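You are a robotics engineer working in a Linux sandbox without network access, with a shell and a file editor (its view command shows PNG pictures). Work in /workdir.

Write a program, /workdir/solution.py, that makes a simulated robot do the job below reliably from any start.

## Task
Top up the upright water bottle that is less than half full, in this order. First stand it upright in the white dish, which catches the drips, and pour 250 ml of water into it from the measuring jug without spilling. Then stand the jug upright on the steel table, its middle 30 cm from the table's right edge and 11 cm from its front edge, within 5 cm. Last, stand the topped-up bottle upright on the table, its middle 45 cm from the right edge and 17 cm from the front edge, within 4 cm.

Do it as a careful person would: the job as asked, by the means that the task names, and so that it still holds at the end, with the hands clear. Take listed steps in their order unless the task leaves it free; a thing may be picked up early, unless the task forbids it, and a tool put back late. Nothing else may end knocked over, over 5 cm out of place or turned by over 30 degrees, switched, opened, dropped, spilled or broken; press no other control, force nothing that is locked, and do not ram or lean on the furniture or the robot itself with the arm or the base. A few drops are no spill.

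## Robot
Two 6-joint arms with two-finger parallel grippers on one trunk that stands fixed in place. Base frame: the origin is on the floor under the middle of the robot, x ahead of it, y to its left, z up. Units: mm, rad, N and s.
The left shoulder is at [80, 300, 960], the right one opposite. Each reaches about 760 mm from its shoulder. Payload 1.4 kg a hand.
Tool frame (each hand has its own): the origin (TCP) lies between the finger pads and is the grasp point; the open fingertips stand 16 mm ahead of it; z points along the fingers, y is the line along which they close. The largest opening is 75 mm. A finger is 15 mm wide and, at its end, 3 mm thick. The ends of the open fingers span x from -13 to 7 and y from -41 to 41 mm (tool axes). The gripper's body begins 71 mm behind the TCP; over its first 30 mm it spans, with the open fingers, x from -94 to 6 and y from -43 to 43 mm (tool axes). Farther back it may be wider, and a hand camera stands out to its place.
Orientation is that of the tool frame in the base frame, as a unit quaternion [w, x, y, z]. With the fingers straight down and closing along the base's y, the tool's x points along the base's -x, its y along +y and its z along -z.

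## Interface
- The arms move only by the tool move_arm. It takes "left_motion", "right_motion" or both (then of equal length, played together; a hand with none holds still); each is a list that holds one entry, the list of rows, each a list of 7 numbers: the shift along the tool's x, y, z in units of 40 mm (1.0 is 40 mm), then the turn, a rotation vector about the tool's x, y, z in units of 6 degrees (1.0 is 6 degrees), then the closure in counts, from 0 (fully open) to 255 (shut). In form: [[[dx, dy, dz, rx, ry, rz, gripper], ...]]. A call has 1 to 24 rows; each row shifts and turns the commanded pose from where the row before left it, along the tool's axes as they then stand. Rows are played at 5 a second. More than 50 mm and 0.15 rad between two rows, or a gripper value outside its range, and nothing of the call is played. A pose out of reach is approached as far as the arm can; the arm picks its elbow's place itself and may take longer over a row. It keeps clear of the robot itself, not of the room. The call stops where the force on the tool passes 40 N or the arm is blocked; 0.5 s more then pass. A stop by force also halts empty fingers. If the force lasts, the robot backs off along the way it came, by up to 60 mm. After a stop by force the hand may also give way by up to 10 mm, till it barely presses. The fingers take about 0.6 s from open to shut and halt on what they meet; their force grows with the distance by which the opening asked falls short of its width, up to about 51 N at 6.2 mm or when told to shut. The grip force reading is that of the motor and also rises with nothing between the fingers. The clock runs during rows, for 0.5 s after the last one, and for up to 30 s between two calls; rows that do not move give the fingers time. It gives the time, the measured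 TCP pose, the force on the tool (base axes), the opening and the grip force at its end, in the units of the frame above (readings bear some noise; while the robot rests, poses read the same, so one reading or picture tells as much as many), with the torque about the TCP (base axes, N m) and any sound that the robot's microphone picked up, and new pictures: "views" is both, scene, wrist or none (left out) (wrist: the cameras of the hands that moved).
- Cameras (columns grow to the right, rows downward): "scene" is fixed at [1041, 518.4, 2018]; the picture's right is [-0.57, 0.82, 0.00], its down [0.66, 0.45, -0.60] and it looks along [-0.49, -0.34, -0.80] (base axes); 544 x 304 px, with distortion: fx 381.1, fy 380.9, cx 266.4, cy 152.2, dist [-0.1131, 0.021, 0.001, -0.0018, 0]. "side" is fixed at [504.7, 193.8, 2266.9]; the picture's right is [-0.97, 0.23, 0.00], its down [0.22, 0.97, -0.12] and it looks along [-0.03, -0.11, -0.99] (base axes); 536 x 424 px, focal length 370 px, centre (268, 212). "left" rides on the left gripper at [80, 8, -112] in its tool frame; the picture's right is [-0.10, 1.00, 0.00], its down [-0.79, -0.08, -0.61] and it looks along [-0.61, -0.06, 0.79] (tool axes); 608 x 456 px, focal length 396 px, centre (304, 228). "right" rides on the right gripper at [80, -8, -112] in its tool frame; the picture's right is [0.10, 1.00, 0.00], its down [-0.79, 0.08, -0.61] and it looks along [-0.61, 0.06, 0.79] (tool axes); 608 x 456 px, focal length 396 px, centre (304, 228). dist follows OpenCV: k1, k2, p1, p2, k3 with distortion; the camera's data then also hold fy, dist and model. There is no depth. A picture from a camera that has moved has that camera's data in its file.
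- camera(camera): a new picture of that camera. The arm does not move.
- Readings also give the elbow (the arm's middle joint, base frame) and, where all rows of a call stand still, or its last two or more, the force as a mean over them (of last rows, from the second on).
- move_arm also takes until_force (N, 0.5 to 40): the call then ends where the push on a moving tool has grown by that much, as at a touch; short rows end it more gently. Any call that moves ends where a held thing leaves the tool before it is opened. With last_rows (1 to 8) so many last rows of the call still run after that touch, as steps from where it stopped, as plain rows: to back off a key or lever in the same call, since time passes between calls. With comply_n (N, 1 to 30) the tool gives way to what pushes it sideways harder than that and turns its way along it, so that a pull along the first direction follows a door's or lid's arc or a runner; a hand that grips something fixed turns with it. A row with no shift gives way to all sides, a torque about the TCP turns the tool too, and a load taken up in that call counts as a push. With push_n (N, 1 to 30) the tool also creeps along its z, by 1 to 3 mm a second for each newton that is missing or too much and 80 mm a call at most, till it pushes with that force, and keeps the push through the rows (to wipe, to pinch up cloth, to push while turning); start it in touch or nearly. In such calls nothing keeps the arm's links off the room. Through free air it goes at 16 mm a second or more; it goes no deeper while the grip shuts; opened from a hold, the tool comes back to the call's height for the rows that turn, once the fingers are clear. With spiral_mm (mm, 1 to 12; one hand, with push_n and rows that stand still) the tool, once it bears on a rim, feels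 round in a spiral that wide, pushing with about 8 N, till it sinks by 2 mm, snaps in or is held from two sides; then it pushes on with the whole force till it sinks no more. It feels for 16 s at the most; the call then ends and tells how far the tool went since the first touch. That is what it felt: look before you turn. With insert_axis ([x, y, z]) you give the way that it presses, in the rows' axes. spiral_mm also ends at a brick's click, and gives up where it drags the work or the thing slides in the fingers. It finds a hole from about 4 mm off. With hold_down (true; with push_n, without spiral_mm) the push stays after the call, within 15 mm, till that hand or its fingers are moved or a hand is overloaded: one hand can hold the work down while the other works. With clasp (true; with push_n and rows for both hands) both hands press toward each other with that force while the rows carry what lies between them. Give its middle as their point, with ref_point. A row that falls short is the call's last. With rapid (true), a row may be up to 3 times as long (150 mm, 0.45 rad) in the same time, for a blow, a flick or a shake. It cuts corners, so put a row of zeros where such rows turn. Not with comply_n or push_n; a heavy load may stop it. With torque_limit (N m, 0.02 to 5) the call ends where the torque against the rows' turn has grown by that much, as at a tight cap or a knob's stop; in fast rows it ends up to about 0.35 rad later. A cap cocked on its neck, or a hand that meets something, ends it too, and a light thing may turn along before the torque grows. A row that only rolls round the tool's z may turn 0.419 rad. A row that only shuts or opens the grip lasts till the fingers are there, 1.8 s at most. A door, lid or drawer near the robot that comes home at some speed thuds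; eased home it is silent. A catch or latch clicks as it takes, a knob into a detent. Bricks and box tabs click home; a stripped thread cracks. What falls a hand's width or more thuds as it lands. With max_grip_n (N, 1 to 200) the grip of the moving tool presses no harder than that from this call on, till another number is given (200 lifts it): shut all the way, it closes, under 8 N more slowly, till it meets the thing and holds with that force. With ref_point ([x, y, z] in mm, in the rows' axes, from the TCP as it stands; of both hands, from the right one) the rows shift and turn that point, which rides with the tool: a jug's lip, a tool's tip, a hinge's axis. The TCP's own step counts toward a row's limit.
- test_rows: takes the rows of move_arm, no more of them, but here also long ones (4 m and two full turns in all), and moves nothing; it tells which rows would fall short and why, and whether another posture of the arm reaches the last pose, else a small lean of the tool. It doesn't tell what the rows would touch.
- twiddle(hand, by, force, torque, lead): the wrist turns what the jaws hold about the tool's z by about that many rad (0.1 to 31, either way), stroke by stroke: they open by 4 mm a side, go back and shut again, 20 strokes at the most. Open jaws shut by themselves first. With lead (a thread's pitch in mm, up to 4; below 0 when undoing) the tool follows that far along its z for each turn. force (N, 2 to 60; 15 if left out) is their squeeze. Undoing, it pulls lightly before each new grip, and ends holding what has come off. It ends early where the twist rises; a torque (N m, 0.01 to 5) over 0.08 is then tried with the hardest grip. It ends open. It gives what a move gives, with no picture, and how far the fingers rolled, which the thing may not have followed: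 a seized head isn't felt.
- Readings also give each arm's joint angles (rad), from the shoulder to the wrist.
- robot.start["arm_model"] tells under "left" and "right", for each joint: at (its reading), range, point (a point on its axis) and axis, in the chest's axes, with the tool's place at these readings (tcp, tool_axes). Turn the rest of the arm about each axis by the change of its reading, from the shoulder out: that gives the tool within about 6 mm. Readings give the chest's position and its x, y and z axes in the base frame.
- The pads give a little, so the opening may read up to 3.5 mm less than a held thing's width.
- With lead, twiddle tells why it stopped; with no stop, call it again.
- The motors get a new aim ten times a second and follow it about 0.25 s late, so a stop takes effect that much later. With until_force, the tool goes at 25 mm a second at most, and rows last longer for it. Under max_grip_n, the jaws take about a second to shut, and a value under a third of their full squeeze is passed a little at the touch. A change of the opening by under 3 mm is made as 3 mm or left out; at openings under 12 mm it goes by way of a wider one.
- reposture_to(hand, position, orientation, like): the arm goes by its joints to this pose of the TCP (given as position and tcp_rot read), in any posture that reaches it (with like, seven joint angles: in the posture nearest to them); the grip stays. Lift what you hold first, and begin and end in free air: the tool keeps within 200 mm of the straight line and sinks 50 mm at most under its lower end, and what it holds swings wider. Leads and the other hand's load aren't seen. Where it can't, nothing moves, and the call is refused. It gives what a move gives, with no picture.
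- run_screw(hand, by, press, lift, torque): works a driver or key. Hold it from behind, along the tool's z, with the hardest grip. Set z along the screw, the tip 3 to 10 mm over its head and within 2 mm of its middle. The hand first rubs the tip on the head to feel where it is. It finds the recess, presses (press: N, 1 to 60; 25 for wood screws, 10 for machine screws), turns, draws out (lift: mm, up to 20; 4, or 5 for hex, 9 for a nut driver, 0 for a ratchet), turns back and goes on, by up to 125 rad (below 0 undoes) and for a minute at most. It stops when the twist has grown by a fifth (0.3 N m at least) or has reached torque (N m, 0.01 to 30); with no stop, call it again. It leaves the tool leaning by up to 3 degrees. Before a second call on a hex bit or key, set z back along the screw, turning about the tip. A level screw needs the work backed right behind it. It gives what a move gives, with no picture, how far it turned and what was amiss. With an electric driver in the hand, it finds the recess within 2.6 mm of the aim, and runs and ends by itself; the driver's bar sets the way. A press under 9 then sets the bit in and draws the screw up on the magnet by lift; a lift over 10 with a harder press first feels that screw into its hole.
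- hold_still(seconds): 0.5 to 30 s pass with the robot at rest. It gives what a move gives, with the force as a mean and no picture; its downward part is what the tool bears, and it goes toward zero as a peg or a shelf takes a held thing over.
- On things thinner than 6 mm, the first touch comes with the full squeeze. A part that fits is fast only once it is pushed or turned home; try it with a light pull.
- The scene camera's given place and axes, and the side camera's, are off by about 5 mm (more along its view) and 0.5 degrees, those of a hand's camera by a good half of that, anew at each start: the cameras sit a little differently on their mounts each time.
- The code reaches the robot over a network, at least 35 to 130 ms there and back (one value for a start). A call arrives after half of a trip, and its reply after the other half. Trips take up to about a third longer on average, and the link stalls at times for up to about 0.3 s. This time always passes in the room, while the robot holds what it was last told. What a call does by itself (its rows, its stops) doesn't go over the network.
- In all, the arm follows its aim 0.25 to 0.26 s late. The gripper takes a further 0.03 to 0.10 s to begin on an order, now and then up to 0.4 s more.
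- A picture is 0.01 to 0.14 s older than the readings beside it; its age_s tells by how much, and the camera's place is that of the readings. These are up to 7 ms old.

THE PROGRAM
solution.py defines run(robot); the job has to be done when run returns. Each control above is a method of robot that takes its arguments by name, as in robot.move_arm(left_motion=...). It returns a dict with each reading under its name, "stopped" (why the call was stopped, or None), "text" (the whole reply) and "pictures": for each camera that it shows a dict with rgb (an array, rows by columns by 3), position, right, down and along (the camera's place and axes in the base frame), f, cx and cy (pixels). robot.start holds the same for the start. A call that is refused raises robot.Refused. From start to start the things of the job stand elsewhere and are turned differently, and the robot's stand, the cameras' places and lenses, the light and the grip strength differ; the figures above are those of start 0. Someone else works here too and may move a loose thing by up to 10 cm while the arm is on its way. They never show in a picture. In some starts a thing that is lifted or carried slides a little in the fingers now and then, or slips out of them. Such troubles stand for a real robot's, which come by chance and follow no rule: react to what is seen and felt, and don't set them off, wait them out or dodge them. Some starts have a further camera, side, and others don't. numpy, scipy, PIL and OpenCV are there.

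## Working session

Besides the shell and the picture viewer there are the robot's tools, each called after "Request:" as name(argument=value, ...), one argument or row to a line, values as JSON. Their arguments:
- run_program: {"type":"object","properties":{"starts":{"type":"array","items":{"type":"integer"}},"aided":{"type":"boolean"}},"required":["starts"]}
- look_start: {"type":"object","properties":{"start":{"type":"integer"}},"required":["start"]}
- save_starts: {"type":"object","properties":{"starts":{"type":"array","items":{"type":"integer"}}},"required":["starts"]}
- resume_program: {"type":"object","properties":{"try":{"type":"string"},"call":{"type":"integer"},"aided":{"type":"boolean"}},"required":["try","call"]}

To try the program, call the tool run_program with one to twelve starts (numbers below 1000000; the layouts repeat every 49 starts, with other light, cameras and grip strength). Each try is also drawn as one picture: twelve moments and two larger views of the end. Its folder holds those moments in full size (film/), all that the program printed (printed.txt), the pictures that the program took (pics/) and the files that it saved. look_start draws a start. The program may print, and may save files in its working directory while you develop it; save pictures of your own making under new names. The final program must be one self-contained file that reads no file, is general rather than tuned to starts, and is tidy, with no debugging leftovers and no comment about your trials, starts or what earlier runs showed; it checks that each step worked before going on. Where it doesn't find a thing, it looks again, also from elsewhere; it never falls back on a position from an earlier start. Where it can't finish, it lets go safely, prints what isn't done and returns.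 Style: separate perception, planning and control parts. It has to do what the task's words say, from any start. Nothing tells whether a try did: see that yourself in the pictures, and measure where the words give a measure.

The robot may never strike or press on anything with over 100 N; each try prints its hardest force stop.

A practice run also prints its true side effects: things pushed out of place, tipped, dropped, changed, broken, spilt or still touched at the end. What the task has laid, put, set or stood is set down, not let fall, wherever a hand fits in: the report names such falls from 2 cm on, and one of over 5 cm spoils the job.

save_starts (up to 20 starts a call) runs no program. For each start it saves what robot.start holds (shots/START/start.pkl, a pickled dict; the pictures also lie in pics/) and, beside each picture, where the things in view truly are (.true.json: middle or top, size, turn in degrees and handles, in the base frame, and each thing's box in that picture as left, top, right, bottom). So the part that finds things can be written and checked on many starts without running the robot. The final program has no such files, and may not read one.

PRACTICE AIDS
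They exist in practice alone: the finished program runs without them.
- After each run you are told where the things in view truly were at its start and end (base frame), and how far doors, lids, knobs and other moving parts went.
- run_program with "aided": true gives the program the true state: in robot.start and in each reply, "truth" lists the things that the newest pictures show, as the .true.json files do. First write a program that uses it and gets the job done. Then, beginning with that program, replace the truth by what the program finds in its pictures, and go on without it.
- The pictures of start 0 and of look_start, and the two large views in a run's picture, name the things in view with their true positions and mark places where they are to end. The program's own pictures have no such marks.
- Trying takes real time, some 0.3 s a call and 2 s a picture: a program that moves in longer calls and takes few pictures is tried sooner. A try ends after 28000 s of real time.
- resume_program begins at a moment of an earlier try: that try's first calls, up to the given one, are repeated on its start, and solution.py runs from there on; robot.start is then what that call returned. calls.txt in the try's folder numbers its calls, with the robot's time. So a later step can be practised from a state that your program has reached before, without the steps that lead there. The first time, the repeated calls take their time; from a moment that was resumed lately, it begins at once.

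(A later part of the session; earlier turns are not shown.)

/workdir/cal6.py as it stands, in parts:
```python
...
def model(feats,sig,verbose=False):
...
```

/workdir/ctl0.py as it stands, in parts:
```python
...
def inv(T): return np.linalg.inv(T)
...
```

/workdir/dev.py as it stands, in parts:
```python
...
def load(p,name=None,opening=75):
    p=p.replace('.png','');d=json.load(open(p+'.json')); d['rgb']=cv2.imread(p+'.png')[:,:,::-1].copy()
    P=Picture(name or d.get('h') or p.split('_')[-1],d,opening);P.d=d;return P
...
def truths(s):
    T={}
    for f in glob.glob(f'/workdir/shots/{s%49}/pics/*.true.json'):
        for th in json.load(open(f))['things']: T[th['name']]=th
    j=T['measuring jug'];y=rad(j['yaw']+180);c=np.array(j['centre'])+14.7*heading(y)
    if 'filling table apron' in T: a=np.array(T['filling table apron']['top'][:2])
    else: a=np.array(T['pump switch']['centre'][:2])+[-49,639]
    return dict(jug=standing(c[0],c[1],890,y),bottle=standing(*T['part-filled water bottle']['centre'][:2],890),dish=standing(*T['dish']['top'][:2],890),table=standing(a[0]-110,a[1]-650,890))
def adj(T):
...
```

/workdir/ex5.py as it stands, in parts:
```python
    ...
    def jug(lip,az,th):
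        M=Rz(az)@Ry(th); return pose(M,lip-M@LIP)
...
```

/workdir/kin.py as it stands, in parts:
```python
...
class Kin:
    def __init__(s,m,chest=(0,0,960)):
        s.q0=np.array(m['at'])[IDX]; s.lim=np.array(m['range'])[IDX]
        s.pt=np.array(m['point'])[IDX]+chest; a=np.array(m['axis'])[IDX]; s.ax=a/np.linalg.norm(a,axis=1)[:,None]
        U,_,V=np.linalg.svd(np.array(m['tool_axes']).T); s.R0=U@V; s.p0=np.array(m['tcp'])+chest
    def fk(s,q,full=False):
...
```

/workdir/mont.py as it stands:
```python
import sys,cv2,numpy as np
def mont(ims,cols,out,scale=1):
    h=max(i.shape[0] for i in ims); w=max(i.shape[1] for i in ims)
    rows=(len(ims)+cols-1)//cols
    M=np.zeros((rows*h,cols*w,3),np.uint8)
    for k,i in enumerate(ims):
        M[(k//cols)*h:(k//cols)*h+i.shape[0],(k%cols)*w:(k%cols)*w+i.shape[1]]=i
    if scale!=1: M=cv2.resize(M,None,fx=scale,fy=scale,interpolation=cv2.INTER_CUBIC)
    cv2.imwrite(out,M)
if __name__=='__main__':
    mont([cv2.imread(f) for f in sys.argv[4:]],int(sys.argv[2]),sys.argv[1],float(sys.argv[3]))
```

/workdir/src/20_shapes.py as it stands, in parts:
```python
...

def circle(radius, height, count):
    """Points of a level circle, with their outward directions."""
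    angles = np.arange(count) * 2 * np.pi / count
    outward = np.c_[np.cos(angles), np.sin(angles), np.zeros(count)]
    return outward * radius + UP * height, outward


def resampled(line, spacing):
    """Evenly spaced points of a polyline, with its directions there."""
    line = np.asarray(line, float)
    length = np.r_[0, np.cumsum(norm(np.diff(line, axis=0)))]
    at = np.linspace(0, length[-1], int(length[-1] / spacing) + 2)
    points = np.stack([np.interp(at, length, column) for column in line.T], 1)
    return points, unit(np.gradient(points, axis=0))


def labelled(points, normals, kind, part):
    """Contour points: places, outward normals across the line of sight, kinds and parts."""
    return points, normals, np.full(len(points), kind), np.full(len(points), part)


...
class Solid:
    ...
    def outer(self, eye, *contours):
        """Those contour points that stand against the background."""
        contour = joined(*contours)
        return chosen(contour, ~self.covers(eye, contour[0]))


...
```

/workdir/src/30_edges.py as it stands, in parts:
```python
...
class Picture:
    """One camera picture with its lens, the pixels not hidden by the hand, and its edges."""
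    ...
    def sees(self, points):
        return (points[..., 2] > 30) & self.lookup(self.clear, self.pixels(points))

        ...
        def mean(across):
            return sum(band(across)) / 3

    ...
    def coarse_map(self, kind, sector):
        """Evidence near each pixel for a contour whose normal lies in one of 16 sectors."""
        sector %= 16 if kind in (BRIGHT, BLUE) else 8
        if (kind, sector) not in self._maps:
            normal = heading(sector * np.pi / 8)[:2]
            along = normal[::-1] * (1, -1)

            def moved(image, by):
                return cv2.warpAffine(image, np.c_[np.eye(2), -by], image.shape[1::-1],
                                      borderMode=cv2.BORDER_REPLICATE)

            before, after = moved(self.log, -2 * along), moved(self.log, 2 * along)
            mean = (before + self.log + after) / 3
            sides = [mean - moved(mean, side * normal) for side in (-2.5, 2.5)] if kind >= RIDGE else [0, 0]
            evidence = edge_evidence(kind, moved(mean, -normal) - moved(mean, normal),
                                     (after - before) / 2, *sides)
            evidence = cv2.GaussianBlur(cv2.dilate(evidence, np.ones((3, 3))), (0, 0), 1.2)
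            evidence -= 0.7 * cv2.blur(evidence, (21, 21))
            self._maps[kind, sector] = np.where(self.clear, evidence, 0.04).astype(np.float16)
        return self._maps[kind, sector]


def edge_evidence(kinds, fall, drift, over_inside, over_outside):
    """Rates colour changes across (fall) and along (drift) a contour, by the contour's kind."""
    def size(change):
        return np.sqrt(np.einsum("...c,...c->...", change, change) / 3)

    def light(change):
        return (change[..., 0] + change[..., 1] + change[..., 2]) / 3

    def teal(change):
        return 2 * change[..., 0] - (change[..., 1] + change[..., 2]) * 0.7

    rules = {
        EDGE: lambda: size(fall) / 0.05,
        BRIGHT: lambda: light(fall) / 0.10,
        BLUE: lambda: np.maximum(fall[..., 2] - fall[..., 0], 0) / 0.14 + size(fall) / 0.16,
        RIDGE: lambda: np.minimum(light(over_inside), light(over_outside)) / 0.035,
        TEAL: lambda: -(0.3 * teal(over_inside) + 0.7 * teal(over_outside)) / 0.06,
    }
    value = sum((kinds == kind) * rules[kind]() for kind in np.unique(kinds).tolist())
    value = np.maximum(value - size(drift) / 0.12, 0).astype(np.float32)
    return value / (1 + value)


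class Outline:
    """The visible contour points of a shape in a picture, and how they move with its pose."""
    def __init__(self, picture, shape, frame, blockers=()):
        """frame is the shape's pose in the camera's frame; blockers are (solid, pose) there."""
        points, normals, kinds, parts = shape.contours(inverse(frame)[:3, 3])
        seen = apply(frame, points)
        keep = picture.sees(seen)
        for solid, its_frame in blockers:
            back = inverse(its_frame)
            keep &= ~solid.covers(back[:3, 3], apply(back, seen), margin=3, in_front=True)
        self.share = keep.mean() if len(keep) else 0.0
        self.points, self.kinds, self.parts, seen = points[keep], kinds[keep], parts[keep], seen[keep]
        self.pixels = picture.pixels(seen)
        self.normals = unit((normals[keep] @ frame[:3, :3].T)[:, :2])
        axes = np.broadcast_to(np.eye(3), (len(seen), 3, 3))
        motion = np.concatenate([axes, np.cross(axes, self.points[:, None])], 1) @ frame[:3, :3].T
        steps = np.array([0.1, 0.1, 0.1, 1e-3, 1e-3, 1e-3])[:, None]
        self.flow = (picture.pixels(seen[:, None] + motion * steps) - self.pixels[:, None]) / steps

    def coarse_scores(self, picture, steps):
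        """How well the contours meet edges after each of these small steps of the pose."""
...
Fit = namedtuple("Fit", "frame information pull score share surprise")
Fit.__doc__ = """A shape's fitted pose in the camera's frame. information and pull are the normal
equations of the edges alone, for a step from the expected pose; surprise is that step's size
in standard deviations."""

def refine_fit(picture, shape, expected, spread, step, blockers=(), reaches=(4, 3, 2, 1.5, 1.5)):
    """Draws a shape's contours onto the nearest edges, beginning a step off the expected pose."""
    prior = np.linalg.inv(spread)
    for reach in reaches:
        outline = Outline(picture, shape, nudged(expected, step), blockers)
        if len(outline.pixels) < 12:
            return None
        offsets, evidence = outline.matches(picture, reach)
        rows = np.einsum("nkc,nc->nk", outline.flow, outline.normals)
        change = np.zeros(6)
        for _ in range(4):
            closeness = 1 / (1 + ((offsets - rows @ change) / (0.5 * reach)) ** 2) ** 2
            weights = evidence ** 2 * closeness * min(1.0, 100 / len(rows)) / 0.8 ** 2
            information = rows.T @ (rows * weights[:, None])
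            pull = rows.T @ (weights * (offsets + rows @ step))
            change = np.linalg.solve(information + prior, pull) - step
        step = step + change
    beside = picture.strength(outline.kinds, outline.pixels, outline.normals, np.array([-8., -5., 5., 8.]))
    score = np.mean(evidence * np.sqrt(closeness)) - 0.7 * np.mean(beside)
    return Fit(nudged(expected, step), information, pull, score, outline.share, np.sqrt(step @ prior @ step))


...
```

View /workdir/v/a.png

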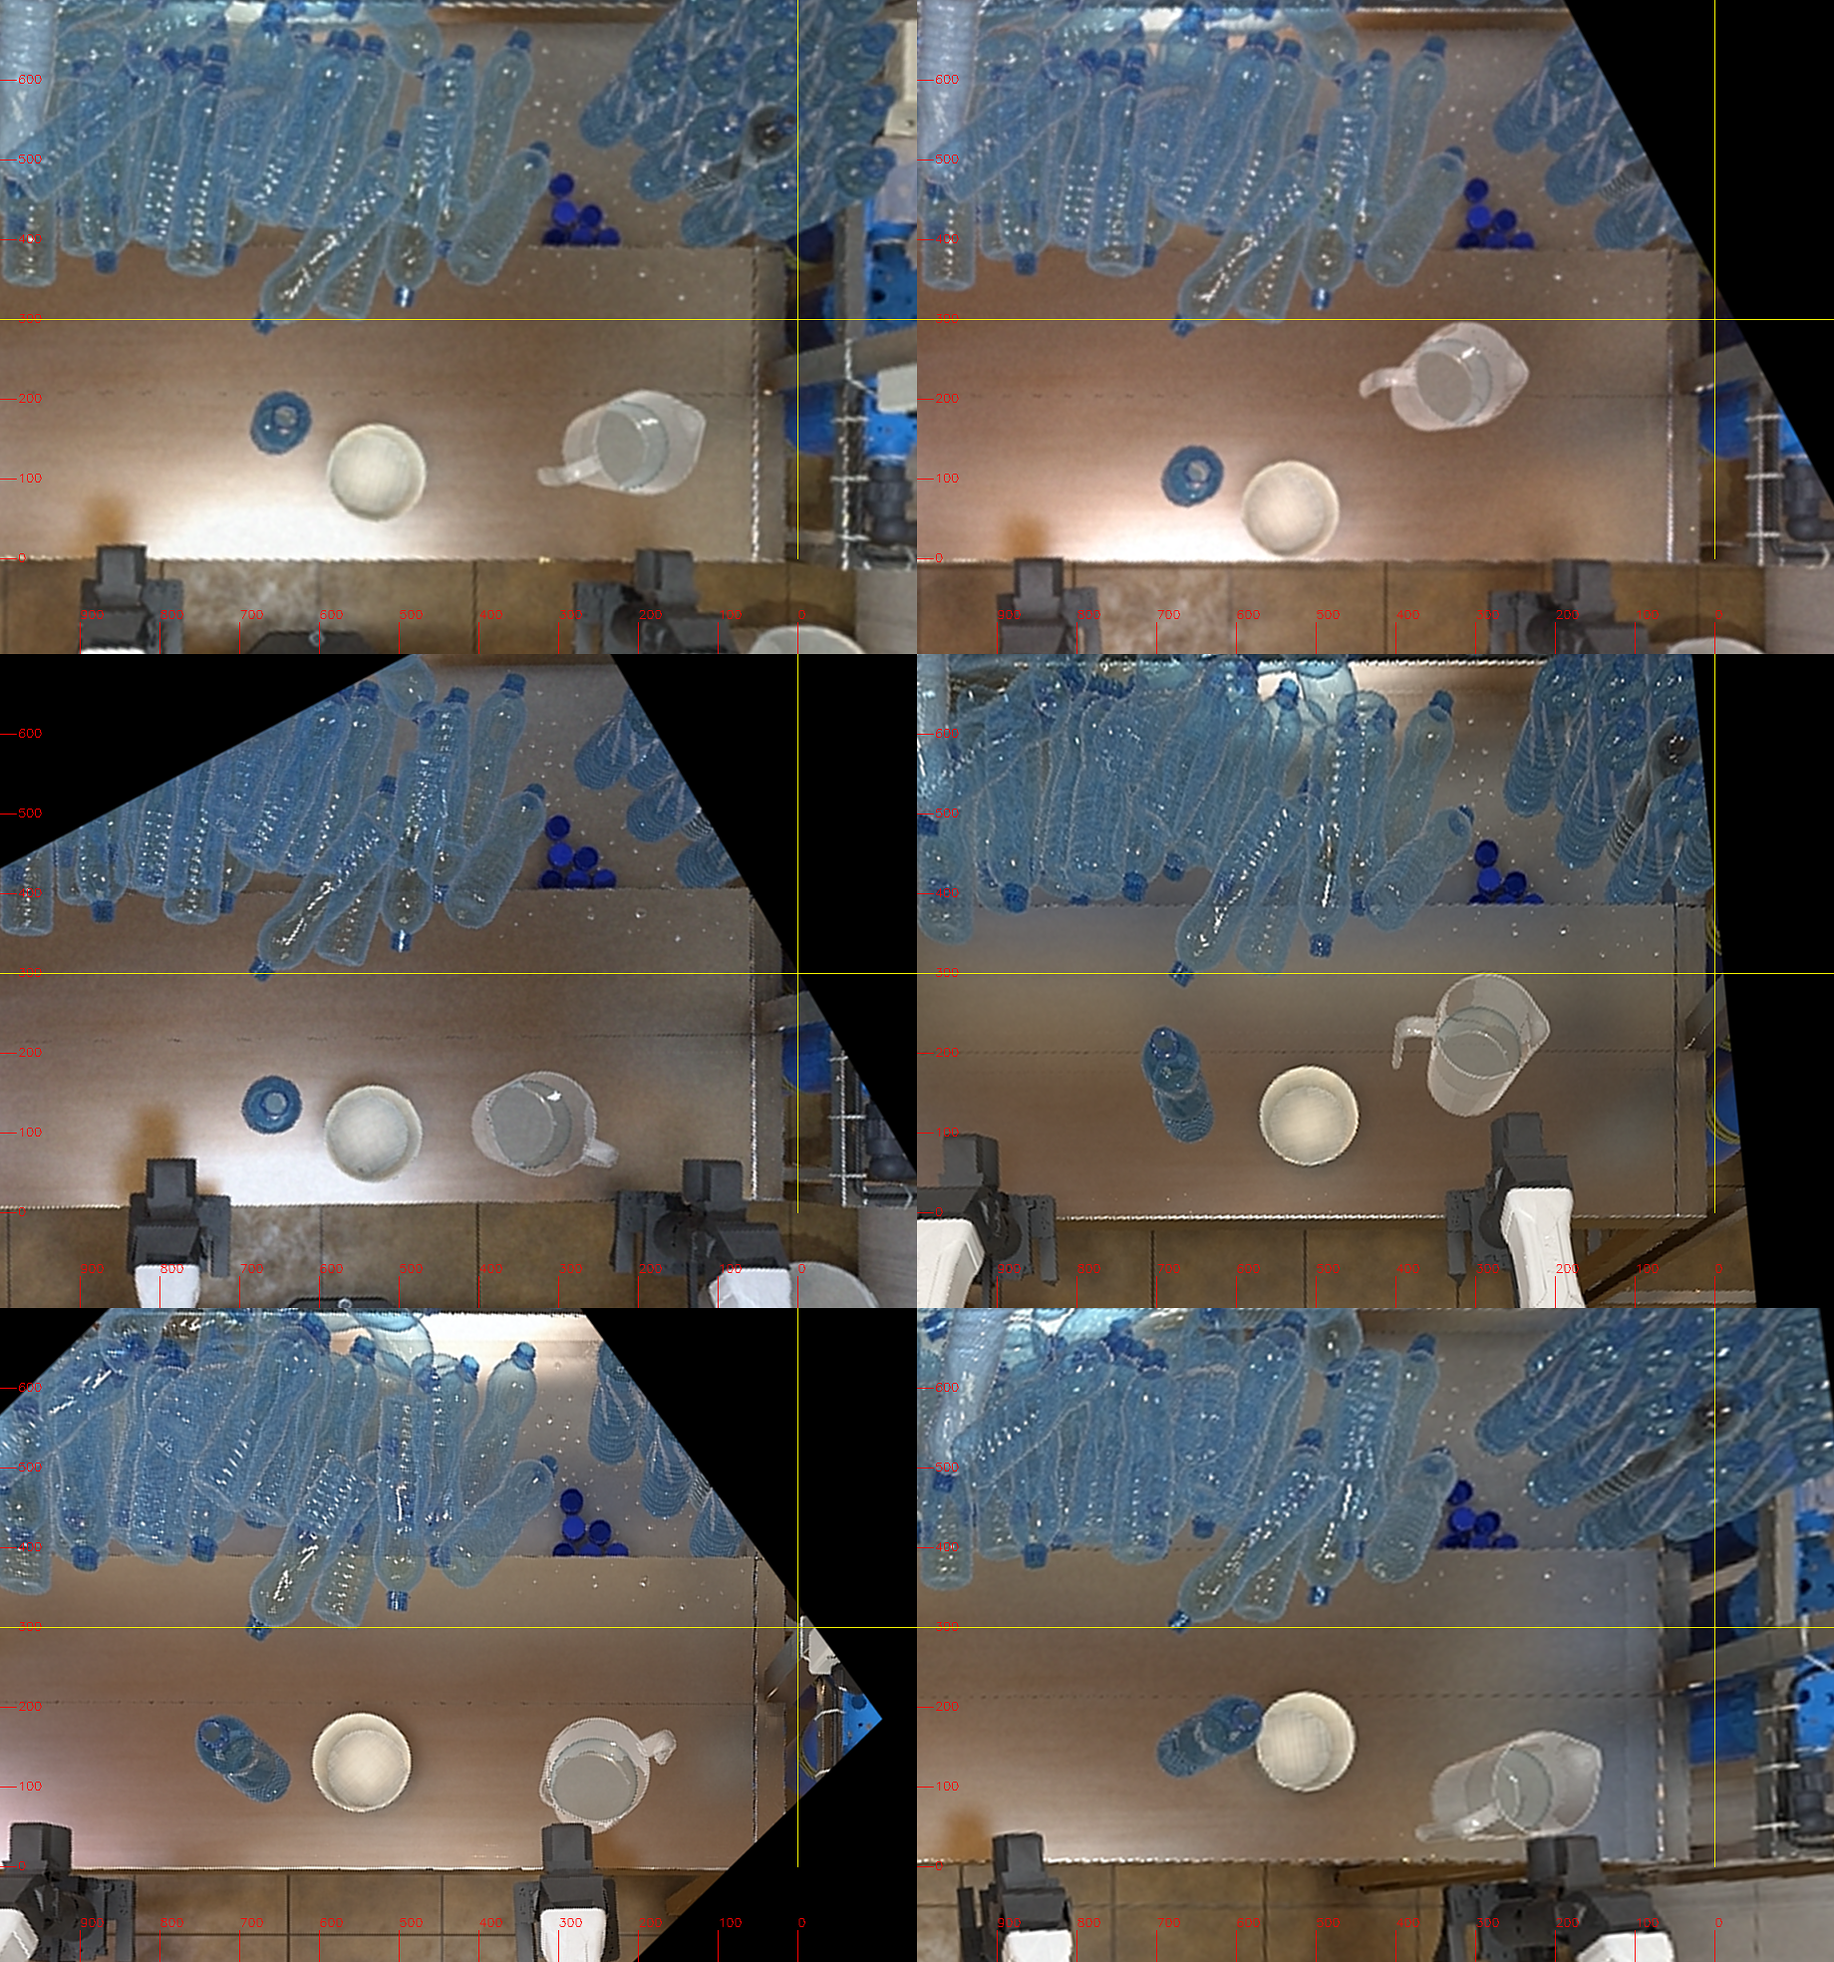

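```bash
cd /workdir; cp -r src old/src_ctx2; cat > src/00_head.py <<'E'
"""Tops up the part-filled water bottle with 250 ml from the measuring jug.

Perception fits the contours of the dish, the bottle, the jug and the table to the pictures of
the hand cameras, and one filter estimates their places together with the errors of both arms.
Planning picks views, grips, places and routes from that estimate. Control moves the soft arms,
pours by the water level seen in the bottle, and checks each step before it takes the next.
Units: mm, rad, N, s and ml.
"""
from collections import namedtuple

import cv2
import numpy as np
from scipy.spatial.transform import Rotation

HANDS = ("left", "right")
AMOUNT = 250.0
JUG_GOAL, JUG_LEEWAY = np.array([110.0, 300.0, 0.0]), 50.0  # from the table's front right corner
BOTTLE_GOAL, BOTTLE_LEEWAY = np.array([170.0, 450.0, 0.0]), 40.0
DISH_LEEWAY = 50.0


class Setback(Exception):
    """A step did not work out; the job looks again and plans anew."""


E
cat > src/10_geometry.py <<'E'
# ======================================================================================
# Geometry (poses are 4 by 4 frames, or arrays of them)
# ======================================================================================

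rad = np.radians
UP = np.array([0.0, 0.0, 1.0])


def norm(v):
    return np.sqrt(np.einsum("...c,...c->...", v, v))


def unit(v):
    v = np.asarray(v, float)
    return v / (norm(v)[..., None] + 1e-12)


def wrap(angle):
    return (angle + np.pi) % (2 * np.pi) - np.pi


def heading(angle):
    return np.stack([np.cos(angle), np.sin(angle), np.zeros(np.shape(angle))], -1)


def bearing(v):
    return np.arctan2(v[..., 1], v[..., 0])


def skew(v):
    return np.cross(np.eye(3), np.asarray(v)[..., None, :])


def rotation(vector):
    angle = norm(np.asarray(vector, float))[..., None, None]
    cross = skew(unit(vector))
    return np.eye(3) + np.sin(angle) * cross + (1 - np.cos(angle)) * cross @ cross


def nearest_rotation(matrix):
    u, _, vt = np.linalg.svd(matrix)
    return u @ vt


def pose(position=(0, 0, 0), axes=np.eye(3)):
    result = np.zeros(np.broadcast_shapes(np.shape(position)[:-1], np.shape(axes)[:-2]) + (4, 4))
    result[..., :3, :3], result[..., :3, 3], result[..., 3, 3] = axes, position, 1
    return result


def origin(frame):
    return frame[..., :3, 3]


def inverse(frame):
    back = frame[..., :3, :3].swapaxes(-1, -2)
    return pose(-(back @ frame[..., :3, 3:])[..., 0], back)


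def apply(frame, points):
    points = np.asarray(points, float)
    moved = np.atleast_2d(points) @ frame[..., :3, :3].swapaxes(-1, -2) + frame[..., None, :3, 3]
    return moved[..., 0, :] if points.ndim == 1 else moved


def shifted(frame, shift):
    return pose(origin(frame) + shift, frame[..., :3, :3])


def nudged(frame, step):
    """The frame after a shift (3 numbers) and a turn (3 numbers) along its own axes."""
    return frame @ pose(step[..., :3], rotation(step[..., 3:]))


def step_between(a, b):
    """The step for which nudged(a, step) is b."""
    change = inverse(a) @ b
    turn = Rotation.from_matrix(change[..., :3, :3].reshape(-1, 3, 3)).as_rotvec()
    return np.concatenate([origin(change), turn.reshape(origin(change).shape)], -1)


def line_between(a, b, count):
    """So many poses on the straight way from a to b, without a itself."""
    shares = np.arange(1, count + 1)[:, None] / count
    return nudged(a[..., None, :, :], step_between(a, b)[..., None, :] * shares)


def adjoint(frame):
    """Turns a small step along the frame's own axes into one along the outer axes."""
    axes = frame[:3, :3]
    return np.block([[axes, skew(origin(frame)) @ axes], [np.zeros((3, 3)), axes]])


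def standing(position, yaw=0.0):
    return pose(position, rotation(np.multiply.outer(yaw, UP)))


def yaw_of(frame):
    return bearing(frame[..., :3, 0])


def tilt_of(frame):
    return np.arccos(np.clip(frame[..., 2, 2], -1, 1))


def apart(a, b):
    """The level distance between two points."""
    return norm((a - b)[..., :2])


def tool_pose(position, azimuth, pitch):
    """A tool that points toward the azimuth, dips by the pitch and closes level."""
    return standing(position, azimuth) @ pose(axes=rotation(np.multiply.outer(pitch + np.pi / 2, (0, 1, 0))))


def combinations(*choices):
    """For each list of choices, its value in every combination with the others."""
    return [grid.ravel() for grid in np.meshgrid(*choices, indexing="ij")]


def lattice(xs, ys, zs=(0,)):
    return np.stack(combinations(xs, ys, zs), 1).astype(float)


def circle(radius, height, count):
    """Points of a level circle, with their outward directions."""
    outward = heading(np.arange(count) * 2 * np.pi / count)
    return outward * radius + UP * height, outward


def resampled(line, spacing):
    """Evenly spaced points of a polyline, with its directions there."""
    line = np.asarray(line, float)
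    length = np.r_[0, np.cumsum(norm(np.diff(line, axis=0)))]
    at = np.linspace(0, length[-1], int(length[-1] / spacing) + 2)
    points = np.stack([np.interp(at, length, column) for column in line.T], 1)
    return points, unit(np.gradient(points, axis=0))


class Chain:
    """The joints of one arm. A posture is six joint angles."""
    JOINTS = [0, 1, 3, 4, 5, 6]
    STIFFNESS = np.array([80, 80, 80, 10, 10, 10]) * 1e3  # N mm for each rad
    LEAST_ELBOW = 0.5

    def __init__(self, model, chest):
        def column(key):
            return np.array(model[key], float)[self.JOINTS]

        self.zero = column("at")
        self.low, self.high = column("range").T
        self.low[2] = self.LEAST_ELBOW
        self.points, self.axes = apply(chest, column("point")), unit(column("axis") @ chest[:3, :3].T)
        self.tool = chest @ pose(model["tcp"], nearest_rotation(np.transpose(model["tool_axes"])))
        self.screws = np.zeros((6, 4, 4))
        self.screws[:, :3, :3], self.screws[:, :3, 3] = skew(self.axes), np.cross(self.points, self.axes)

    def forward(self, posture):
        """The tool's pose, and a point and the direction of each joint's axis."""
        angles = (posture - self.zero)[..., None, None]
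        moves = np.eye(4) + np.sin(angles) * self.screws + (1 - np.cos(angles)) * (self.screws @ self.screws)
        for k in range(1, 6):
            moves[..., k, :, :] = moves[..., k - 1, :, :] @ moves[..., k, :, :]
        turns = moves[..., :3, :3]
        return (moves[..., 5, :, :] @ self.tool, (turns @ self.points[..., None])[..., 0] + origin(moves),
                (turns @ self.axes[..., None])[..., 0])

    def solve(self, tools):
        """The postures for these tool poses, joint ranges aside, and by how much they miss."""
        posture = np.broadcast_to([0, 0.4, 1.5, 0.2, np.pi / 2, 0], tools.shape[:-2] + (6,)).copy()
        wrist = apply(tools, (-43, 0, -200))
        turn = bearing(wrist - self.points[0]) - bearing(self.points[3] - self.points[0])
        posture[..., 0] = self.zero[0] + turn * self.axes[0, 2]
        for _ in range(12):
            tool, points, axes = self.forward(posture)
            twist = np.cross(tool[..., :3, :3], tools[..., :3, :3], axis=-2).sum(-1) / 2
            error = np.concatenate([origin(tools) - origin(tool), 200 * twist], -1)
            if norm(error).max() < 0.02:
                break
            rows = np.concatenate([np.cross(axes, origin(tool)[..., None, :] - points), 200 * axes], -1)
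            step = np.linalg.solve(rows @ rows.swapaxes(-1, -2) + 25 * np.eye(6), rows @ error[..., None])[..., 0]
            posture += step / np.maximum(np.abs(step).max(-1, keepdims=True) / 0.6, 1)
            posture[..., 2] = np.maximum(posture[..., 2], self.LEAST_ELBOW - 0.15)
        return posture, norm(error)

    def margin(self, posture):
        return np.minimum(posture - self.low, self.high - posture).min(-1)

    def sag(self, posture, centre):
        """How far each joint gives way to 1 N that hangs at this point of the tool."""
        tool, points, axes = self.forward(posture)
        return np.cross(axes, apply(tool, centre)[..., None, :] - points)[..., 2] / self.STIFFNESS


E
python3 - <<'E'
import re
s=open('/workdir/src/20_shapes.py').read()
a=s.index('def circle(');b=s.index('def labelled(')
s=s[:a]+s[b:]
open('/workdir/src/20_shapes.py','w').write(s)
E
python3 -c "
import numpy,scipy,cv2;print(numpy.__version__,scipy.__version__,cv2.__version__)"
```

```text
2.3.5 1.16.1 4.12.0
```

```bash
cd /workdir; cat > src/20_shapes.py <<'E'
# ======================================================================================
# Perception: the shapes of the things (origin in the middle of the foot, z up)
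# ======================================================================================

EDGE, BRIGHT, BLUE, RIDGE = range(4)  # how a contour shows in a picture


def labelled(points, normals, kind):
    """A contour: its points, their outward normals across the line of sight, and their kinds."""
    return points, normals, np.full(len(points), kind)


def curve_contour(eye, points, directions, outward, kind):
    normals = unit(np.cross(points - eye, directions))
    normals *= np.where((normals * outward).sum(1) < 0, -1, 1)[:, None]
    return labelled(points, normals, kind)


def ring_contour(eye, radius, height, count, kind):
    points, outward = circle(radius, height, count)
    return curve_contour(eye, points, np.cross(UP, outward), outward, kind)


def joined(*contours):
    return [np.concatenate(column) for column in zip(*contours)]


def chosen(contour, keep):
    return [column[keep] for column in contour]


class Solid:
    """A body of revolution, given by (radius, height) pairs from the foot up."""
    HULL = ()  # upright cylinders (x, radius, bottom, top) that enclose the whole thing
    MIDDLE = np.zeros(3)
    ROUND = True

    def __init__(self, profile, spacing):
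        self.samples, directions = resampled(profile, spacing)
        self.slopes = -directions[:, 0] / np.maximum(directions[:, 1], 1e-3)
        self.skin = np.concatenate([circle(radius, height, radius // 7 + 1)[0] + (x, 0, 0)
                                    for x, radius, bottom, top in self.HULL
                                    for height in np.linspace(bottom, top, (top - bottom) // 70 + 2)])

    def radius_at(self, height):
        return np.interp(height, self.samples[:, 1], self.samples[:, 0], left=-99, right=-99)

    def distance(self, points):
        x, radius, bottom, top = np.transpose(self.HULL)
        beside = np.hypot(points[..., :1] - x, points[..., 1:2]) - radius
        beyond = np.maximum(bottom - points[..., 2:], points[..., 2:] - top)
        return box_distance(np.stack([beside, beyond], -1)).min(-1)

    def covers(self, eye, points, margin, in_front=True):
        """Whether the lines of sight to the points pass through the body."""
        rays = points - eye
        radii, heights = self.samples.T
        rise = np.where(np.abs(rays[:, 2:]) < 1e-6, 1e-6, rays[:, 2:])
        nearest = -(rays[:, :2] @ eye[:2])[:, None] / (rays[:, :2] ** 2).sum(1, keepdims=True)
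        reach = np.c_[(heights - eye[2]) / rise, nearest]
        limits = np.c_[np.broadcast_to(radii, (len(rays), len(radii))), self.radius_at(eye[2] + nearest * rise)]
        inside = (norm(eye[:2] + reach[..., None] * rays[:, None, :2]) < limits + margin) & (reach > 0)
        return (inside & (reach < 1) if in_front else inside).any(1)

    def silhouette(self, eye, kind):
        radii, heights = self.samples.T
        cosine = (radii - self.slopes * (eye[2] - heights)) / max(norm(eye[:2]), 1e-3)
        keep = np.tile(np.abs(cosine) < 1, 2)
        half = np.arccos(np.clip(cosine, -1, 1))
        outward = heading(bearing(eye) + np.r_[half, -half])[:, :2]
        points = np.c_[outward * np.tile(radii, 2)[:, None], np.tile(heights, 2)][keep]
        return labelled(points, unit(np.c_[outward, np.tile(self.slopes, 2)])[keep], kind)

    def outer(self, eye, *contours):
        """Those contour points that stand against the background."""
        contour = joined(*contours)
        return chosen(contour, ~self.covers(eye, contour[0], -0.4, in_front=False))


def box_distance(excess):
    """The signed distance to a box, from how far a point lies outside it along each axis."""
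    return norm(np.maximum(excess, 0)) + np.minimum(excess.max(-1), 0)


class Dish(Solid):
    HULL = [(0, 61, 0, 41)]
    FLOOR = np.array([0.0, 0.0, 4.0])
    SLACK = 22.0  # between its wall and a bottle in its middle

    def __init__(self):
        super().__init__([(50.7, 0), (58.5, 38)], 5)

    def contours(self, eye):
        return joined(ring_contour(eye, 61.2, 40, 64, BRIGHT),
                      self.outer(eye, self.silhouette(eye, EDGE), ring_contour(eye, 50.7, 0, 28, EDGE)))


class Bottle(Solid):
    HULL = [(0, 32, 0, 195), (0, 16, 195, 233)]
    MOUTH = np.array([0.0, 0.0, 232.5])
    WALL, EMPTY_WEIGHT = 1.5, 0.25

    def __init__(self):
        super().__init__([(28.3, 1.5), (31.7, 6.5), (31.9, 48), (31.6, 86), (31.2, 98), (29.6, 110),
                          (27.6, 122), (25.4, 134), (26.5, 146), (29.1, 158), (31.4, 170), (31.3, 182),
                          (28.5, 192), (22.5, 200), (17.6, 206), (12.2, 211), (12.9, 220), (12.6, 232)], 4)
        self.levels = np.arange(3.0, 232.0)
        self.volumes = np.cumsum(np.pi * (self.radius_at(self.levels) - self.WALL) ** 2) / 1000

    def volume(self, level):
        return np.interp(level, self.levels, self.volumes)

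    def level(self, volume):
        return np.interp(volume, self.volumes, self.levels)

    def contours(self, eye):
        return self.outer(eye, self.silhouette(eye, BLUE), ring_contour(eye, 28.3, 1.2, 36, BLUE),
                          ring_contour(eye, 12.6, 232.5, 32, BLUE))


class Jug(Solid):
    """x points to the spout; the handle's bar stands on the other side."""
    HULL = [(0, 56, 0, 75), (0, 60, 75, 145), (60, 11, 125, 145), (-93, 12, 28, 136), (-72, 12, 122, 137)]
    MIDDLE = np.array([-8.0, 0.0, 0.0])
    LIP = np.array([70.3, 0.0, 144.8])
    FRONT = np.array([LIP, (58.7, 0, 122), (50.6, 0, 0)])  # the wall under the lip
    SLANT, EMPTY_WEIGHT = 0.0675, 1.0
    ROUND = False

    def __init__(self, bare=False):
        """A bare jug has neither spout nor handle, and so looks alike from all sides."""
        super().__init__([(50.6, 1.7), (59.9, 139.3)], 7)
        angles = np.linspace(-np.pi, np.pi, 361)
        spout = 0 * angles if bare else 11.6 * np.exp(-np.abs(angles / 0.3) ** 1.93)
        self.rim = resampled(heading(angles) * (58.6 + spout)[:, None] + UP * self.LIP[2], 4.5)
        heights = np.r_[8:112:7, 112:143:3][:, None]
        radii = 50.5 + self.SLANT * heights + spout * np.clip((heights - 122) / 22.8, 0, 1) ** 1.2
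        self.wall = heading(angles) * radii[..., None] + UP * heights[..., None]
        self.wall_normals = unit(np.cross(np.gradient(self.wall, axis=1), np.gradient(self.wall, axis=0)))
        self.bar = None if bare else resampled(
            [(-60, 0, 129.6), (-84.5, 0, 131), (-93, 0, 127.4), (-96.4, 0, 119), (-93, 0, 32)], 5)
        self.tilts = rad(np.arange(0, 96, 2))
        self.capacities = np.array([self._capacity(tilt) for tilt in self.tilts])

    def _capacity(self, tilt):
        x, z, _ = lattice(np.arange(-59, 60, 2), np.arange(5, 145, 2)).T
        widths = 2 * np.sqrt(np.maximum((47.4 + self.SLANT * z) ** 2 - x ** 2, 0))
        depths = (self.LIP[2] - z) * np.cos(tilt) - (self.LIP[0] - x) * np.sin(tilt)
        return (widths * np.clip(depths / 2 + 0.5, 0, 1)).sum() * 4 / 1000

    def capacity(self, tilt):
        """How much it holds at this tilt."""
        return np.interp(tilt, self.tilts, self.capacities)

    def brimming_tilt(self, volume):
        return np.interp(-volume, -self.capacities, self.tilts)

    def contours(self, eye):
        points, directions = self.rim
        rim = curve_contour(eye, points, directions, points * (1, 1, 0), RIDGE)
        facing = (self.wall_normals * (self.wall - eye)).sum(-1)
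        grazed = np.nonzero(facing[:, 1:] * facing[:, :-1] < 0)
        body = self.outer(eye, labelled(self.wall[grazed], self.wall_normals[grazed], EDGE),
                          ring_contour(eye, 50.6, 1.7, 48, EDGE))
        return joined(rim, body) if self.bar is None else joined(rim, body, self._bar_contour(eye))

    def _bar_contour(self, eye):
        points, directions = self.bar
        across = unit(np.cross(points - eye, directions))
        axes = np.array([5.6, 11.3, 5.6])
        reach = axes ** 2 * across / norm(axes * across)[:, None]
        bar = joined(labelled(points + reach, across, EDGE), labelled(points - reach, -across, EDGE))
        return chosen(bar, ~self.covers(eye, bar[0], 1))


class Lines:
    """Straight edges in the table's top, each from one (x, y) to another."""

    def __init__(self, *lines):
        self.points, self.directions = joined(*(resampled(np.c_[line, (0, 0)], 8) for line in lines))

    def contours(self, eye):
        return curve_contour(eye, self.points, self.directions, np.cross(self.directions, UP), EDGE)


class Balls:
    """An arm, as far as it hides things."""

    def __init__(self, centres, radii):
        self.centres, self.radii = centres, radii

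    def covers(self, eye, points, margin):
        return (self.sight_gaps(eye, points) < margin).any(-1)

    def sight_gaps(self, eye, points):
        """By how much each line of sight misses each ball."""
        rays, centres = (points - eye)[..., None, :], self.centres - eye[..., None, :]
        shares = np.clip((rays * centres).sum(-1) / norm(rays) ** 2, 0, 1)
        return norm(rays * shares[..., None] - centres) - self.radii


DISH, BOTTLE, JUG, BARE_JUG = Dish(), Bottle(), Jug(), Jug(bare=True)
FRONT_EDGE = Lines([(0, 0), (0, 1000)])
RIGHT_EDGE = Lines([(0, 0), (210, 0)], [(0, 38), (380, 38)])
WATER_WEIGHT = 0.00981  # N for each ml


E
python3 - <<'E'
s=open('/workdir/src/30_edges.py').read()
s=s.replace('''    def teal(change):
        return 2 * change[..., 0] - (change[..., 1] + change[..., 2]) * 0.7

''','').replace('''        TEAL: lambda: -(0.3 * teal(over_inside) + 0.7 * teal(over_outside)) / 0.06,
''','').replace("if kind >= RIDGE","if kind == RIDGE")
s=s.replace("points, normals, kinds, parts = shape.contours(inverse(frame)[:3, 3])","points, normals, kinds = shape.contours(origin(inverse(frame)))")
s=s.replace("solid.covers(back[:3, 3], apply(back, seen), margin=3, in_front=True)","solid.covers(origin(back), apply(back, seen), margin=3)")
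s=s.replace("self.points, self.kinds, self.parts, seen = points[keep], kinds[keep], parts[keep], seen[keep]","points, self.kinds, seen = points[keep], kinds[keep], seen[keep]")
s=s.replace("np.cross(axes, self.points[:, None])","np.cross(axes, points[:, None])")
s=s.replace('''equations of the edges alone, for a step from the expected pose; surprise is that step's size
in standard deviations."""''','''equations of the edges alone, for a step from that pose; share tells how much of the contours is
in view, and surprise how many standard deviations the pose lies off the expected one."""''')
s=s.replace('''    return Fit(nudged(expected, step), information, pull, score, outline.share, np.sqrt(step @ prior @ step))''','''    return Fit(nudged(expected, step), information, pull - information @ step, score, outline.share,
               np.sqrt(step @ prior @ step))''')
s=s.rstrip()+'''


def scan(picture, shape, plane, low, high, blockers, count):
    """The likeliest poses (in the camera's frame) of a shape that stands on a part of a plane."""
    tile, found = 60, []
    offsets = lattice(np.arange(-30, 30, 4), np.arange(-30, 30, 4), (-8, 0, 8))
    for middle in lattice(*(np.arange(low[k] + tile / 2, high[k] + tile / 2, tile) for k in (0, 1))):
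        if picture.sees(apply(plane, middle + shape.skin)).mean() < 0.4:
            continue
        outline = Outline(picture, shape, plane @ pose(middle), blockers)
        scores = outline.coarse_scores(picture, np.c_[offsets, 0 * offsets]) * np.sqrt(outline.share)
        found.append((scores.max(), middle + offsets[np.argmax(scores)]))
    spots = []
    for _, spot in sorted(found, key=lambda entry: -entry[0]):
        if all(apart(spot, other) > 20 for other in spots):
            spots.append(spot)
    return [plane @ pose(spot) for spot in spots[:count]]


def likeliest_yaws(picture, shape, frame, blockers, count):
    """The poses, turned about the frame's z, at which the shape meets the edges best."""
    frames = frame @ standing((0, 0, 0), rad(np.arange(0, 360, 12)))
    steps = np.c_[np.zeros((9, 5)), rad(np.arange(-6, 7, 1.5))]
    scores = np.array([Outline(picture, shape, turned, blockers).coarse_scores(picture, steps) for turned in frames])
    best = scores.max(1)
    peaks = best * (best >= np.roll(best, 1)) * (best >= np.roll(best, -1))
    return [nudged(frames[k], steps[np.argmax(scores[k])]) for k in np.argsort(-peaks)[:count]]


'''
open('/workdir/src/30_edges.py','w').write(s)
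s=open('/workdir/src/10_geometry.py').read()
s=s.replace('''        return np.cross(axes, apply(tool, centre)[..., None, :] - points)[..., 2] / self.STIFFNESS''','''        return np.cross(axes, origin(tool @ pose(centre))[..., None, :] - points)[..., 2] / self.STIFFNESS''')
open('/workdir/src/10_geometry.py','w').write(s)
E
cat > src/50_world.py <<'E'
# ======================================================================================
# Perception: one estimate of the things' poses and of the errors of both arms
# ======================================================================================

TABLE_HEIGHT = 890.0


def variances(shift, turn):
    """The covariance of a pose from its standard deviations in mm and degrees."""
    return np.diag(np.r_[np.broadcast_to(shift, 3), rad(np.broadcast_to(turn, 3))] ** 2)


class Limb:
    """One arm: its readings, its load, and the errors of its base, joints, play and camera mount."""
    BASE, JOINTS, PLAY, MOUNT = (slice(k, k + 6) for k in range(0, 24, 6))
    PLAY_SPREAD = variances(2, 0.4)
    SPREAD = block_diag(variances(5, 0.5), np.diag(rad([0.8, 1, 1, 1.8, 2.5, 2.5]) ** 2), PLAY_SPREAD,
                        variances(2.5, 0.4))
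    WRIST_DROOP, UNREAD_SAG = rad(3.2), 0.1
    FINGER_BALLS = np.array([(0, 2, 7, 9), (-6, 5, -14, 16), (-20, 4, -46, 28)])  # x, y, z, radius
    HAND_BALLS = np.array([(-44, 0, -100, 58), (87, 0, -121, 32), (35, 0, -120, 30), (-43, 0, -165, 45)])

    def __init__(self, hand, start, block):
        self.hand, self.block = hand, block
        chest = pose(start["chest position"], nearest_rotation(np.transpose(start["chest axes"])))
        self.chain = Chain(start["arm_model"][hand], chest)
        self.shoulder = self.chain.points[0]
        self.error = np.zeros(24)
        self.error[self.JOINTS][3] = self.WRIST_DROOP
        self.weight, self.centre = 0.0, np.zeros(3)
        self.read(start)
        self.lens = Picture(hand, start["pictures"][hand])
        self.mount = inverse(self.chain.forward(self.posture)[0]) @ self.lens.frame

    def read(self, reply):
        self.posture = np.array(reply[self.hand + "_joint angles"])[Chain.JOINTS]
        self.opening = reply[self.hand + "_gripper_width"]

    def _part(self, which):
        return nudged(np.eye(4), self.error[which])

    def _base(self):
        return pose(self.shoulder) @ self._part(self.BASE) @ pose(-self.shoulder)

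    def _offsets(self, posture):
        sag = self.weight * self.chain.sag(posture, self.centre) if self.weight else 0
        return self.error[self.JOINTS] - self.UNREAD_SAG * sag

    def _forward(self, posture):
        posture = self.posture if posture is None else posture
        tool, points, axes = self.chain.forward(posture + self._offsets(posture))
        return self._base() @ tool @ self._part(self.PLAY), points, axes

    def tool(self, posture=None):
        """Where the tool truly is at a read posture, by default the present one."""
        return self._forward(posture)[0]

    def camera(self, posture=None):
        return self.tool(posture) @ self.mount @ self._part(self.MOUNT)

    def solve(self, tools):
        """The postures that have to be read for these true tool poses, and their misses."""
        postures, misses = self.chain.solve(inverse(self._base()) @ tools @ inverse(self._part(self.PLAY)))
        return postures - self._offsets(postures), misses

    def balls(self, posture=None, opening=None):
        """Balls that enclose the hand and the arm."""
        tool, points, _ = self._forward(posture)
        finger = self.FINGER_BALLS + (0, (self.opening if opening is None else opening) / 2, 0, 0)
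        hand = np.r_[finger, finger * (1, -1, 1, 1), self.HAND_BALLS]
        elbow, wrist = points[..., 2, :], points[..., 3, :]
        arm = [wrist + (elbow - wrist) * share for share in (0, 0.33, 0.67, 1)] + [(points[..., 1, :] + elbow) / 2]
        return Balls(np.concatenate([apply(tool, hand[:, :3]), np.stack(arm, -2)], -2), np.r_[hand[:, 3], [48] * 5])

    def effects(self, on_camera):
        """How each error moves the tool, or the camera, along the room's axes."""
        tool, points, axes = self._forward(None)
        return np.c_[adjoint(pose(self.shoulder)), np.c_[np.cross(points, axes), axes].T, adjoint(tool),
                     adjoint(self.camera()) * on_camera]


class Thing:
    """A thing's frame is given in the room, or in the tool of the limb that holds it."""

    def __init__(self, name, shape, block):
        self.name, self.shape, self.block = name, shape, block
        self.frame, self.holder, self.found = np.eye(4), None, False

    @property
    def pose(self):
        return self.holder.tool() @ self.frame if self.holder else self.frame

    @property
    def spot(self):
        return origin(self.pose)


class World:
    """An extended Kalman filter over the errors of the limbs and the poses of the things."""

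    def __init__(self, start):
        self.limbs = {hand: Limb(hand, start, slice(24 * k, 24 * k + 24)) for k, hand in enumerate(HANDS)}
        self.table, self.dish, self.bottle, self.jug = (
            Thing(name, shape, slice(48 + 6 * k, 54 + 6 * k))
            for k, (name, shape) in enumerate([("table", None), ("dish", DISH), ("bottle", BOTTLE), ("jug", JUG)]))
        self.loose = [self.dish, self.bottle, self.jug]
        self.spread = block_diag(Limb.SPREAD, Limb.SPREAD, np.eye(24))
        self.place(self.table, pose((475, -530, TABLE_HEIGHT)), variances((80, 80, 0.2), (0.02, 0.02, 0.1)))
        self.table.found = False

    def other(self, limb):
        return next(other for other in self.limbs.values() if other is not limb)

    def held_by(self, limb):
        return next((thing for thing in self.loose if thing.holder is limb), None)

    def read(self, reply):
        """Takes new readings. As an arm moves, its play changes and its load may shift."""
        for limb in self.limbs.values():
            before = limb.posture
            limb.read(reply)
            kept = np.exp(-norm(limb.posture - before) / 0.7)
            play = np.arange(len(self.spread))[limb.block][Limb.PLAY]
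            limb.error[Limb.PLAY] *= kept
            self.spread[play] *= kept
            self.spread[:, play] *= kept
            self.spread[np.ix_(play, play)] += (1 - kept ** 2) * Limb.PLAY_SPREAD
            if self.held_by(limb):
                self.loosen(self.held_by(limb), (1 - kept) * variances(1.5, 1.5))

    def loosen(self, thing, spread):
        self.spread[thing.block, thing.block] += spread

    def place(self, thing, frame, spread, holder=None):
        """Sets a thing's pose anew, with no ties to the other estimates."""
        thing.frame, thing.holder, thing.found = frame, holder, True
        self.spread[thing.block], self.spread[:, thing.block] = 0, 0
        self.loosen(thing, spread)

    def stand(self, thing, spot, yaw, deviation):
        """Notes that a thing stands near this spot: on the table, or the bottle in the dish."""
        height = TABLE_HEIGHT + (DISH.FLOOR[2] if thing is self.bottle and self.over_dish(spot) else 0)
        self.place(thing, standing((spot[0], spot[1], height), yaw), variances(
            (deviation, deviation, 0.7), (0.3, 0.3, 0.5 if thing.shape.ROUND else min(deviation, 15))))

    def over_dish(self, spot):
        return self.dish.found and apart(spot, self.dish.spot) < DISH.SLACK + 12

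    def expectation(self, limb, thing):
        """The thing's pose in the limb's camera, and how each error changes it."""
        effects = np.zeros((6, len(self.spread)))
        effects[:, limb.block] -= limb.effects(on_camera=True)
        if thing.holder:
            effects[:, thing.holder.block] += thing.holder.effects(on_camera=False)
        effects = adjoint(inverse(thing.pose)) @ effects
        effects[:, thing.block] = np.eye(6)
        return inverse(limb.camera()) @ thing.pose, effects

    def forecast(self, limb, thing):
        """The thing's pose in the limb's camera, with its covariance."""
        frame, effects = self.expectation(limb, thing)
        return frame, effects @ self.spread @ effects.T + self._fit_spread(thing, frame)

    def _fit_spread(self, thing, frame):
        """The errors that all of a fit's points have in common."""
        spread = variances(0.5, 0.1 if thing is self.table else 0.5)
        if thing is not self.table:
            sight = origin(inverse(frame)) * 0.006
            spread[:3, :3] += np.outer(sight, sight)
        return spread

    def absorb(self, limb, thing, fit):
        total = np.zeros(len(self.spread))
        for _ in range(3):
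            frame, effects = self.expectation(limb, thing)
            spread = effects @ self.spread @ effects.T + self._fit_spread(thing, frame)
            gain = self.spread @ effects.T @ np.linalg.inv(np.eye(6) + fit.information @ spread)
            change = gain @ (fit.pull + fit.information @ (step_between(frame, fit.frame) + effects @ total)) - total
            total += change
            for each in self.limbs.values():
                each.error += change[each.block]
            for each in [self.table, *self.loose]:
                each.frame = nudged(each.frame, change[each.block])
        self.spread -= gain @ fit.information @ effects @ self.spread
        self.spread = (self.spread + self.spread.T) / 2


E
sed -i 's/^from scipy.spatial.transform import Rotation/from scipy.linalg import block_diag\nfrom scipy.spatial.transform import Rotation/' src/00_head.py
sed -i 's/standing(c\[0\],c\[1\],890,y)/standing((c[0],c[1],890),y)/; s/standing(\*T\[\(.part-filled water bottle.\)\]\[.centre.\]\[:2\],890)/standing((*T[\1]["centre"][:2],890))/; s/standing(\*T\[.dish.\]\[.top.\]\[:2\],890)/standing((*T["dish"]["top"][:2],890))/; s/standing(a\[0\]-110,a\[1\]-650,890)/standing((a[0]-110,a[1]-650,890))/' dev.py
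timeout 100 python3 - <<'E'
from dev import *
S=pickle.load(open('shots/14/start.pkl','rb'));t=time.time();W=World(S);print(time.time()-t)
print(truths(14)['jug'])
print(JUG.capacity(rad(np.array([0,20,30,40,46,55,65,75]))),BOTTLE.volume(np.array([75,100,150,170,200,231])),[len(s.skin) for s in (DISH,BOTTLE,JUG)])
L=W.limbs['right'];rng=np.random.default_rng(0)
q=rng.uniform([-.8,-.6,.6,-1.2,.2,-2],[1.2,1.3,2.6,1.5,2.9,2],(1000,6));T=L.tool(q);t=time.time();p,m=L.solve(T);print(time.time()-t,(m<.5).mean(),(np.abs(p-q).max(1)<.01).mean())
ok=origin(T)[:,0]>300;print((np.abs(p-q).max(1)<.01)[ok].mean());print(np.c_[q,p,m][ok&(np.abs(p-q).max(1)>.01)][:10])
print(tool_pose([1,2,3],.3,.2))
E
```

```text
0.026437759399414062
[[  -0.56   -0.83    0.    627.78]
 [   0.83   -0.56    0.   -247.81]
 [   0.      0.      1.    890.  ]
 [   0.      0.      0.      1.  ]]
[1210.62  966.4   827.5   665.69  550.12  344.16  146.2    23.2 ] [209.22 279.7  387.44 436.89 509.49 526.29] [18, 26, 68]
0.05096936225891113 0.938 0.937
0.9884868421052632
[[ -0.73   0.81   2.18   1.41   0.3    1.25  -0.89   1.61   2.63  -3.63   0.16  -0.79 186.74]
 [ -0.24   0.38   0.84   0.82   2.77  -1.78  -0.25   1.37   0.35   3.7    3.11  -0.66 259.87]
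 [ -0.68   0.65   1.04   1.25   2.87  -1.81  -0.68   1.6    0.35   3.24   3.01  -0.8  154.98]
 [  0.22   0.99   0.66   1.05   2.79  -1.62   0.21   1.55   0.35   3.5    2.82  -0.62 201.27]
 [  0.12   0.97   0.63   1.29   2.83  -1.4    0.12   1.86   0.35   3.22   2.94  -1.05 241.65]
 [ -0.58   0.45   0.68  -0.81   1.02  -1.8   -0.39   0.65   0.83   4.54   1.42  -1.07 350.97]
 [  0.17   1.29   1.59   1.45   0.36   1.55   0.16   1.37   2.12  -2.36  -0.34  -1.54  37.13]]
[[-0.19 -0.3   0.94  1.  ]
 [-0.06  0.96  0.29  2.  ]
 [-0.98  0.   -0.2   3.  ]
 [ 0.    0.    0.    1.  ]]
```

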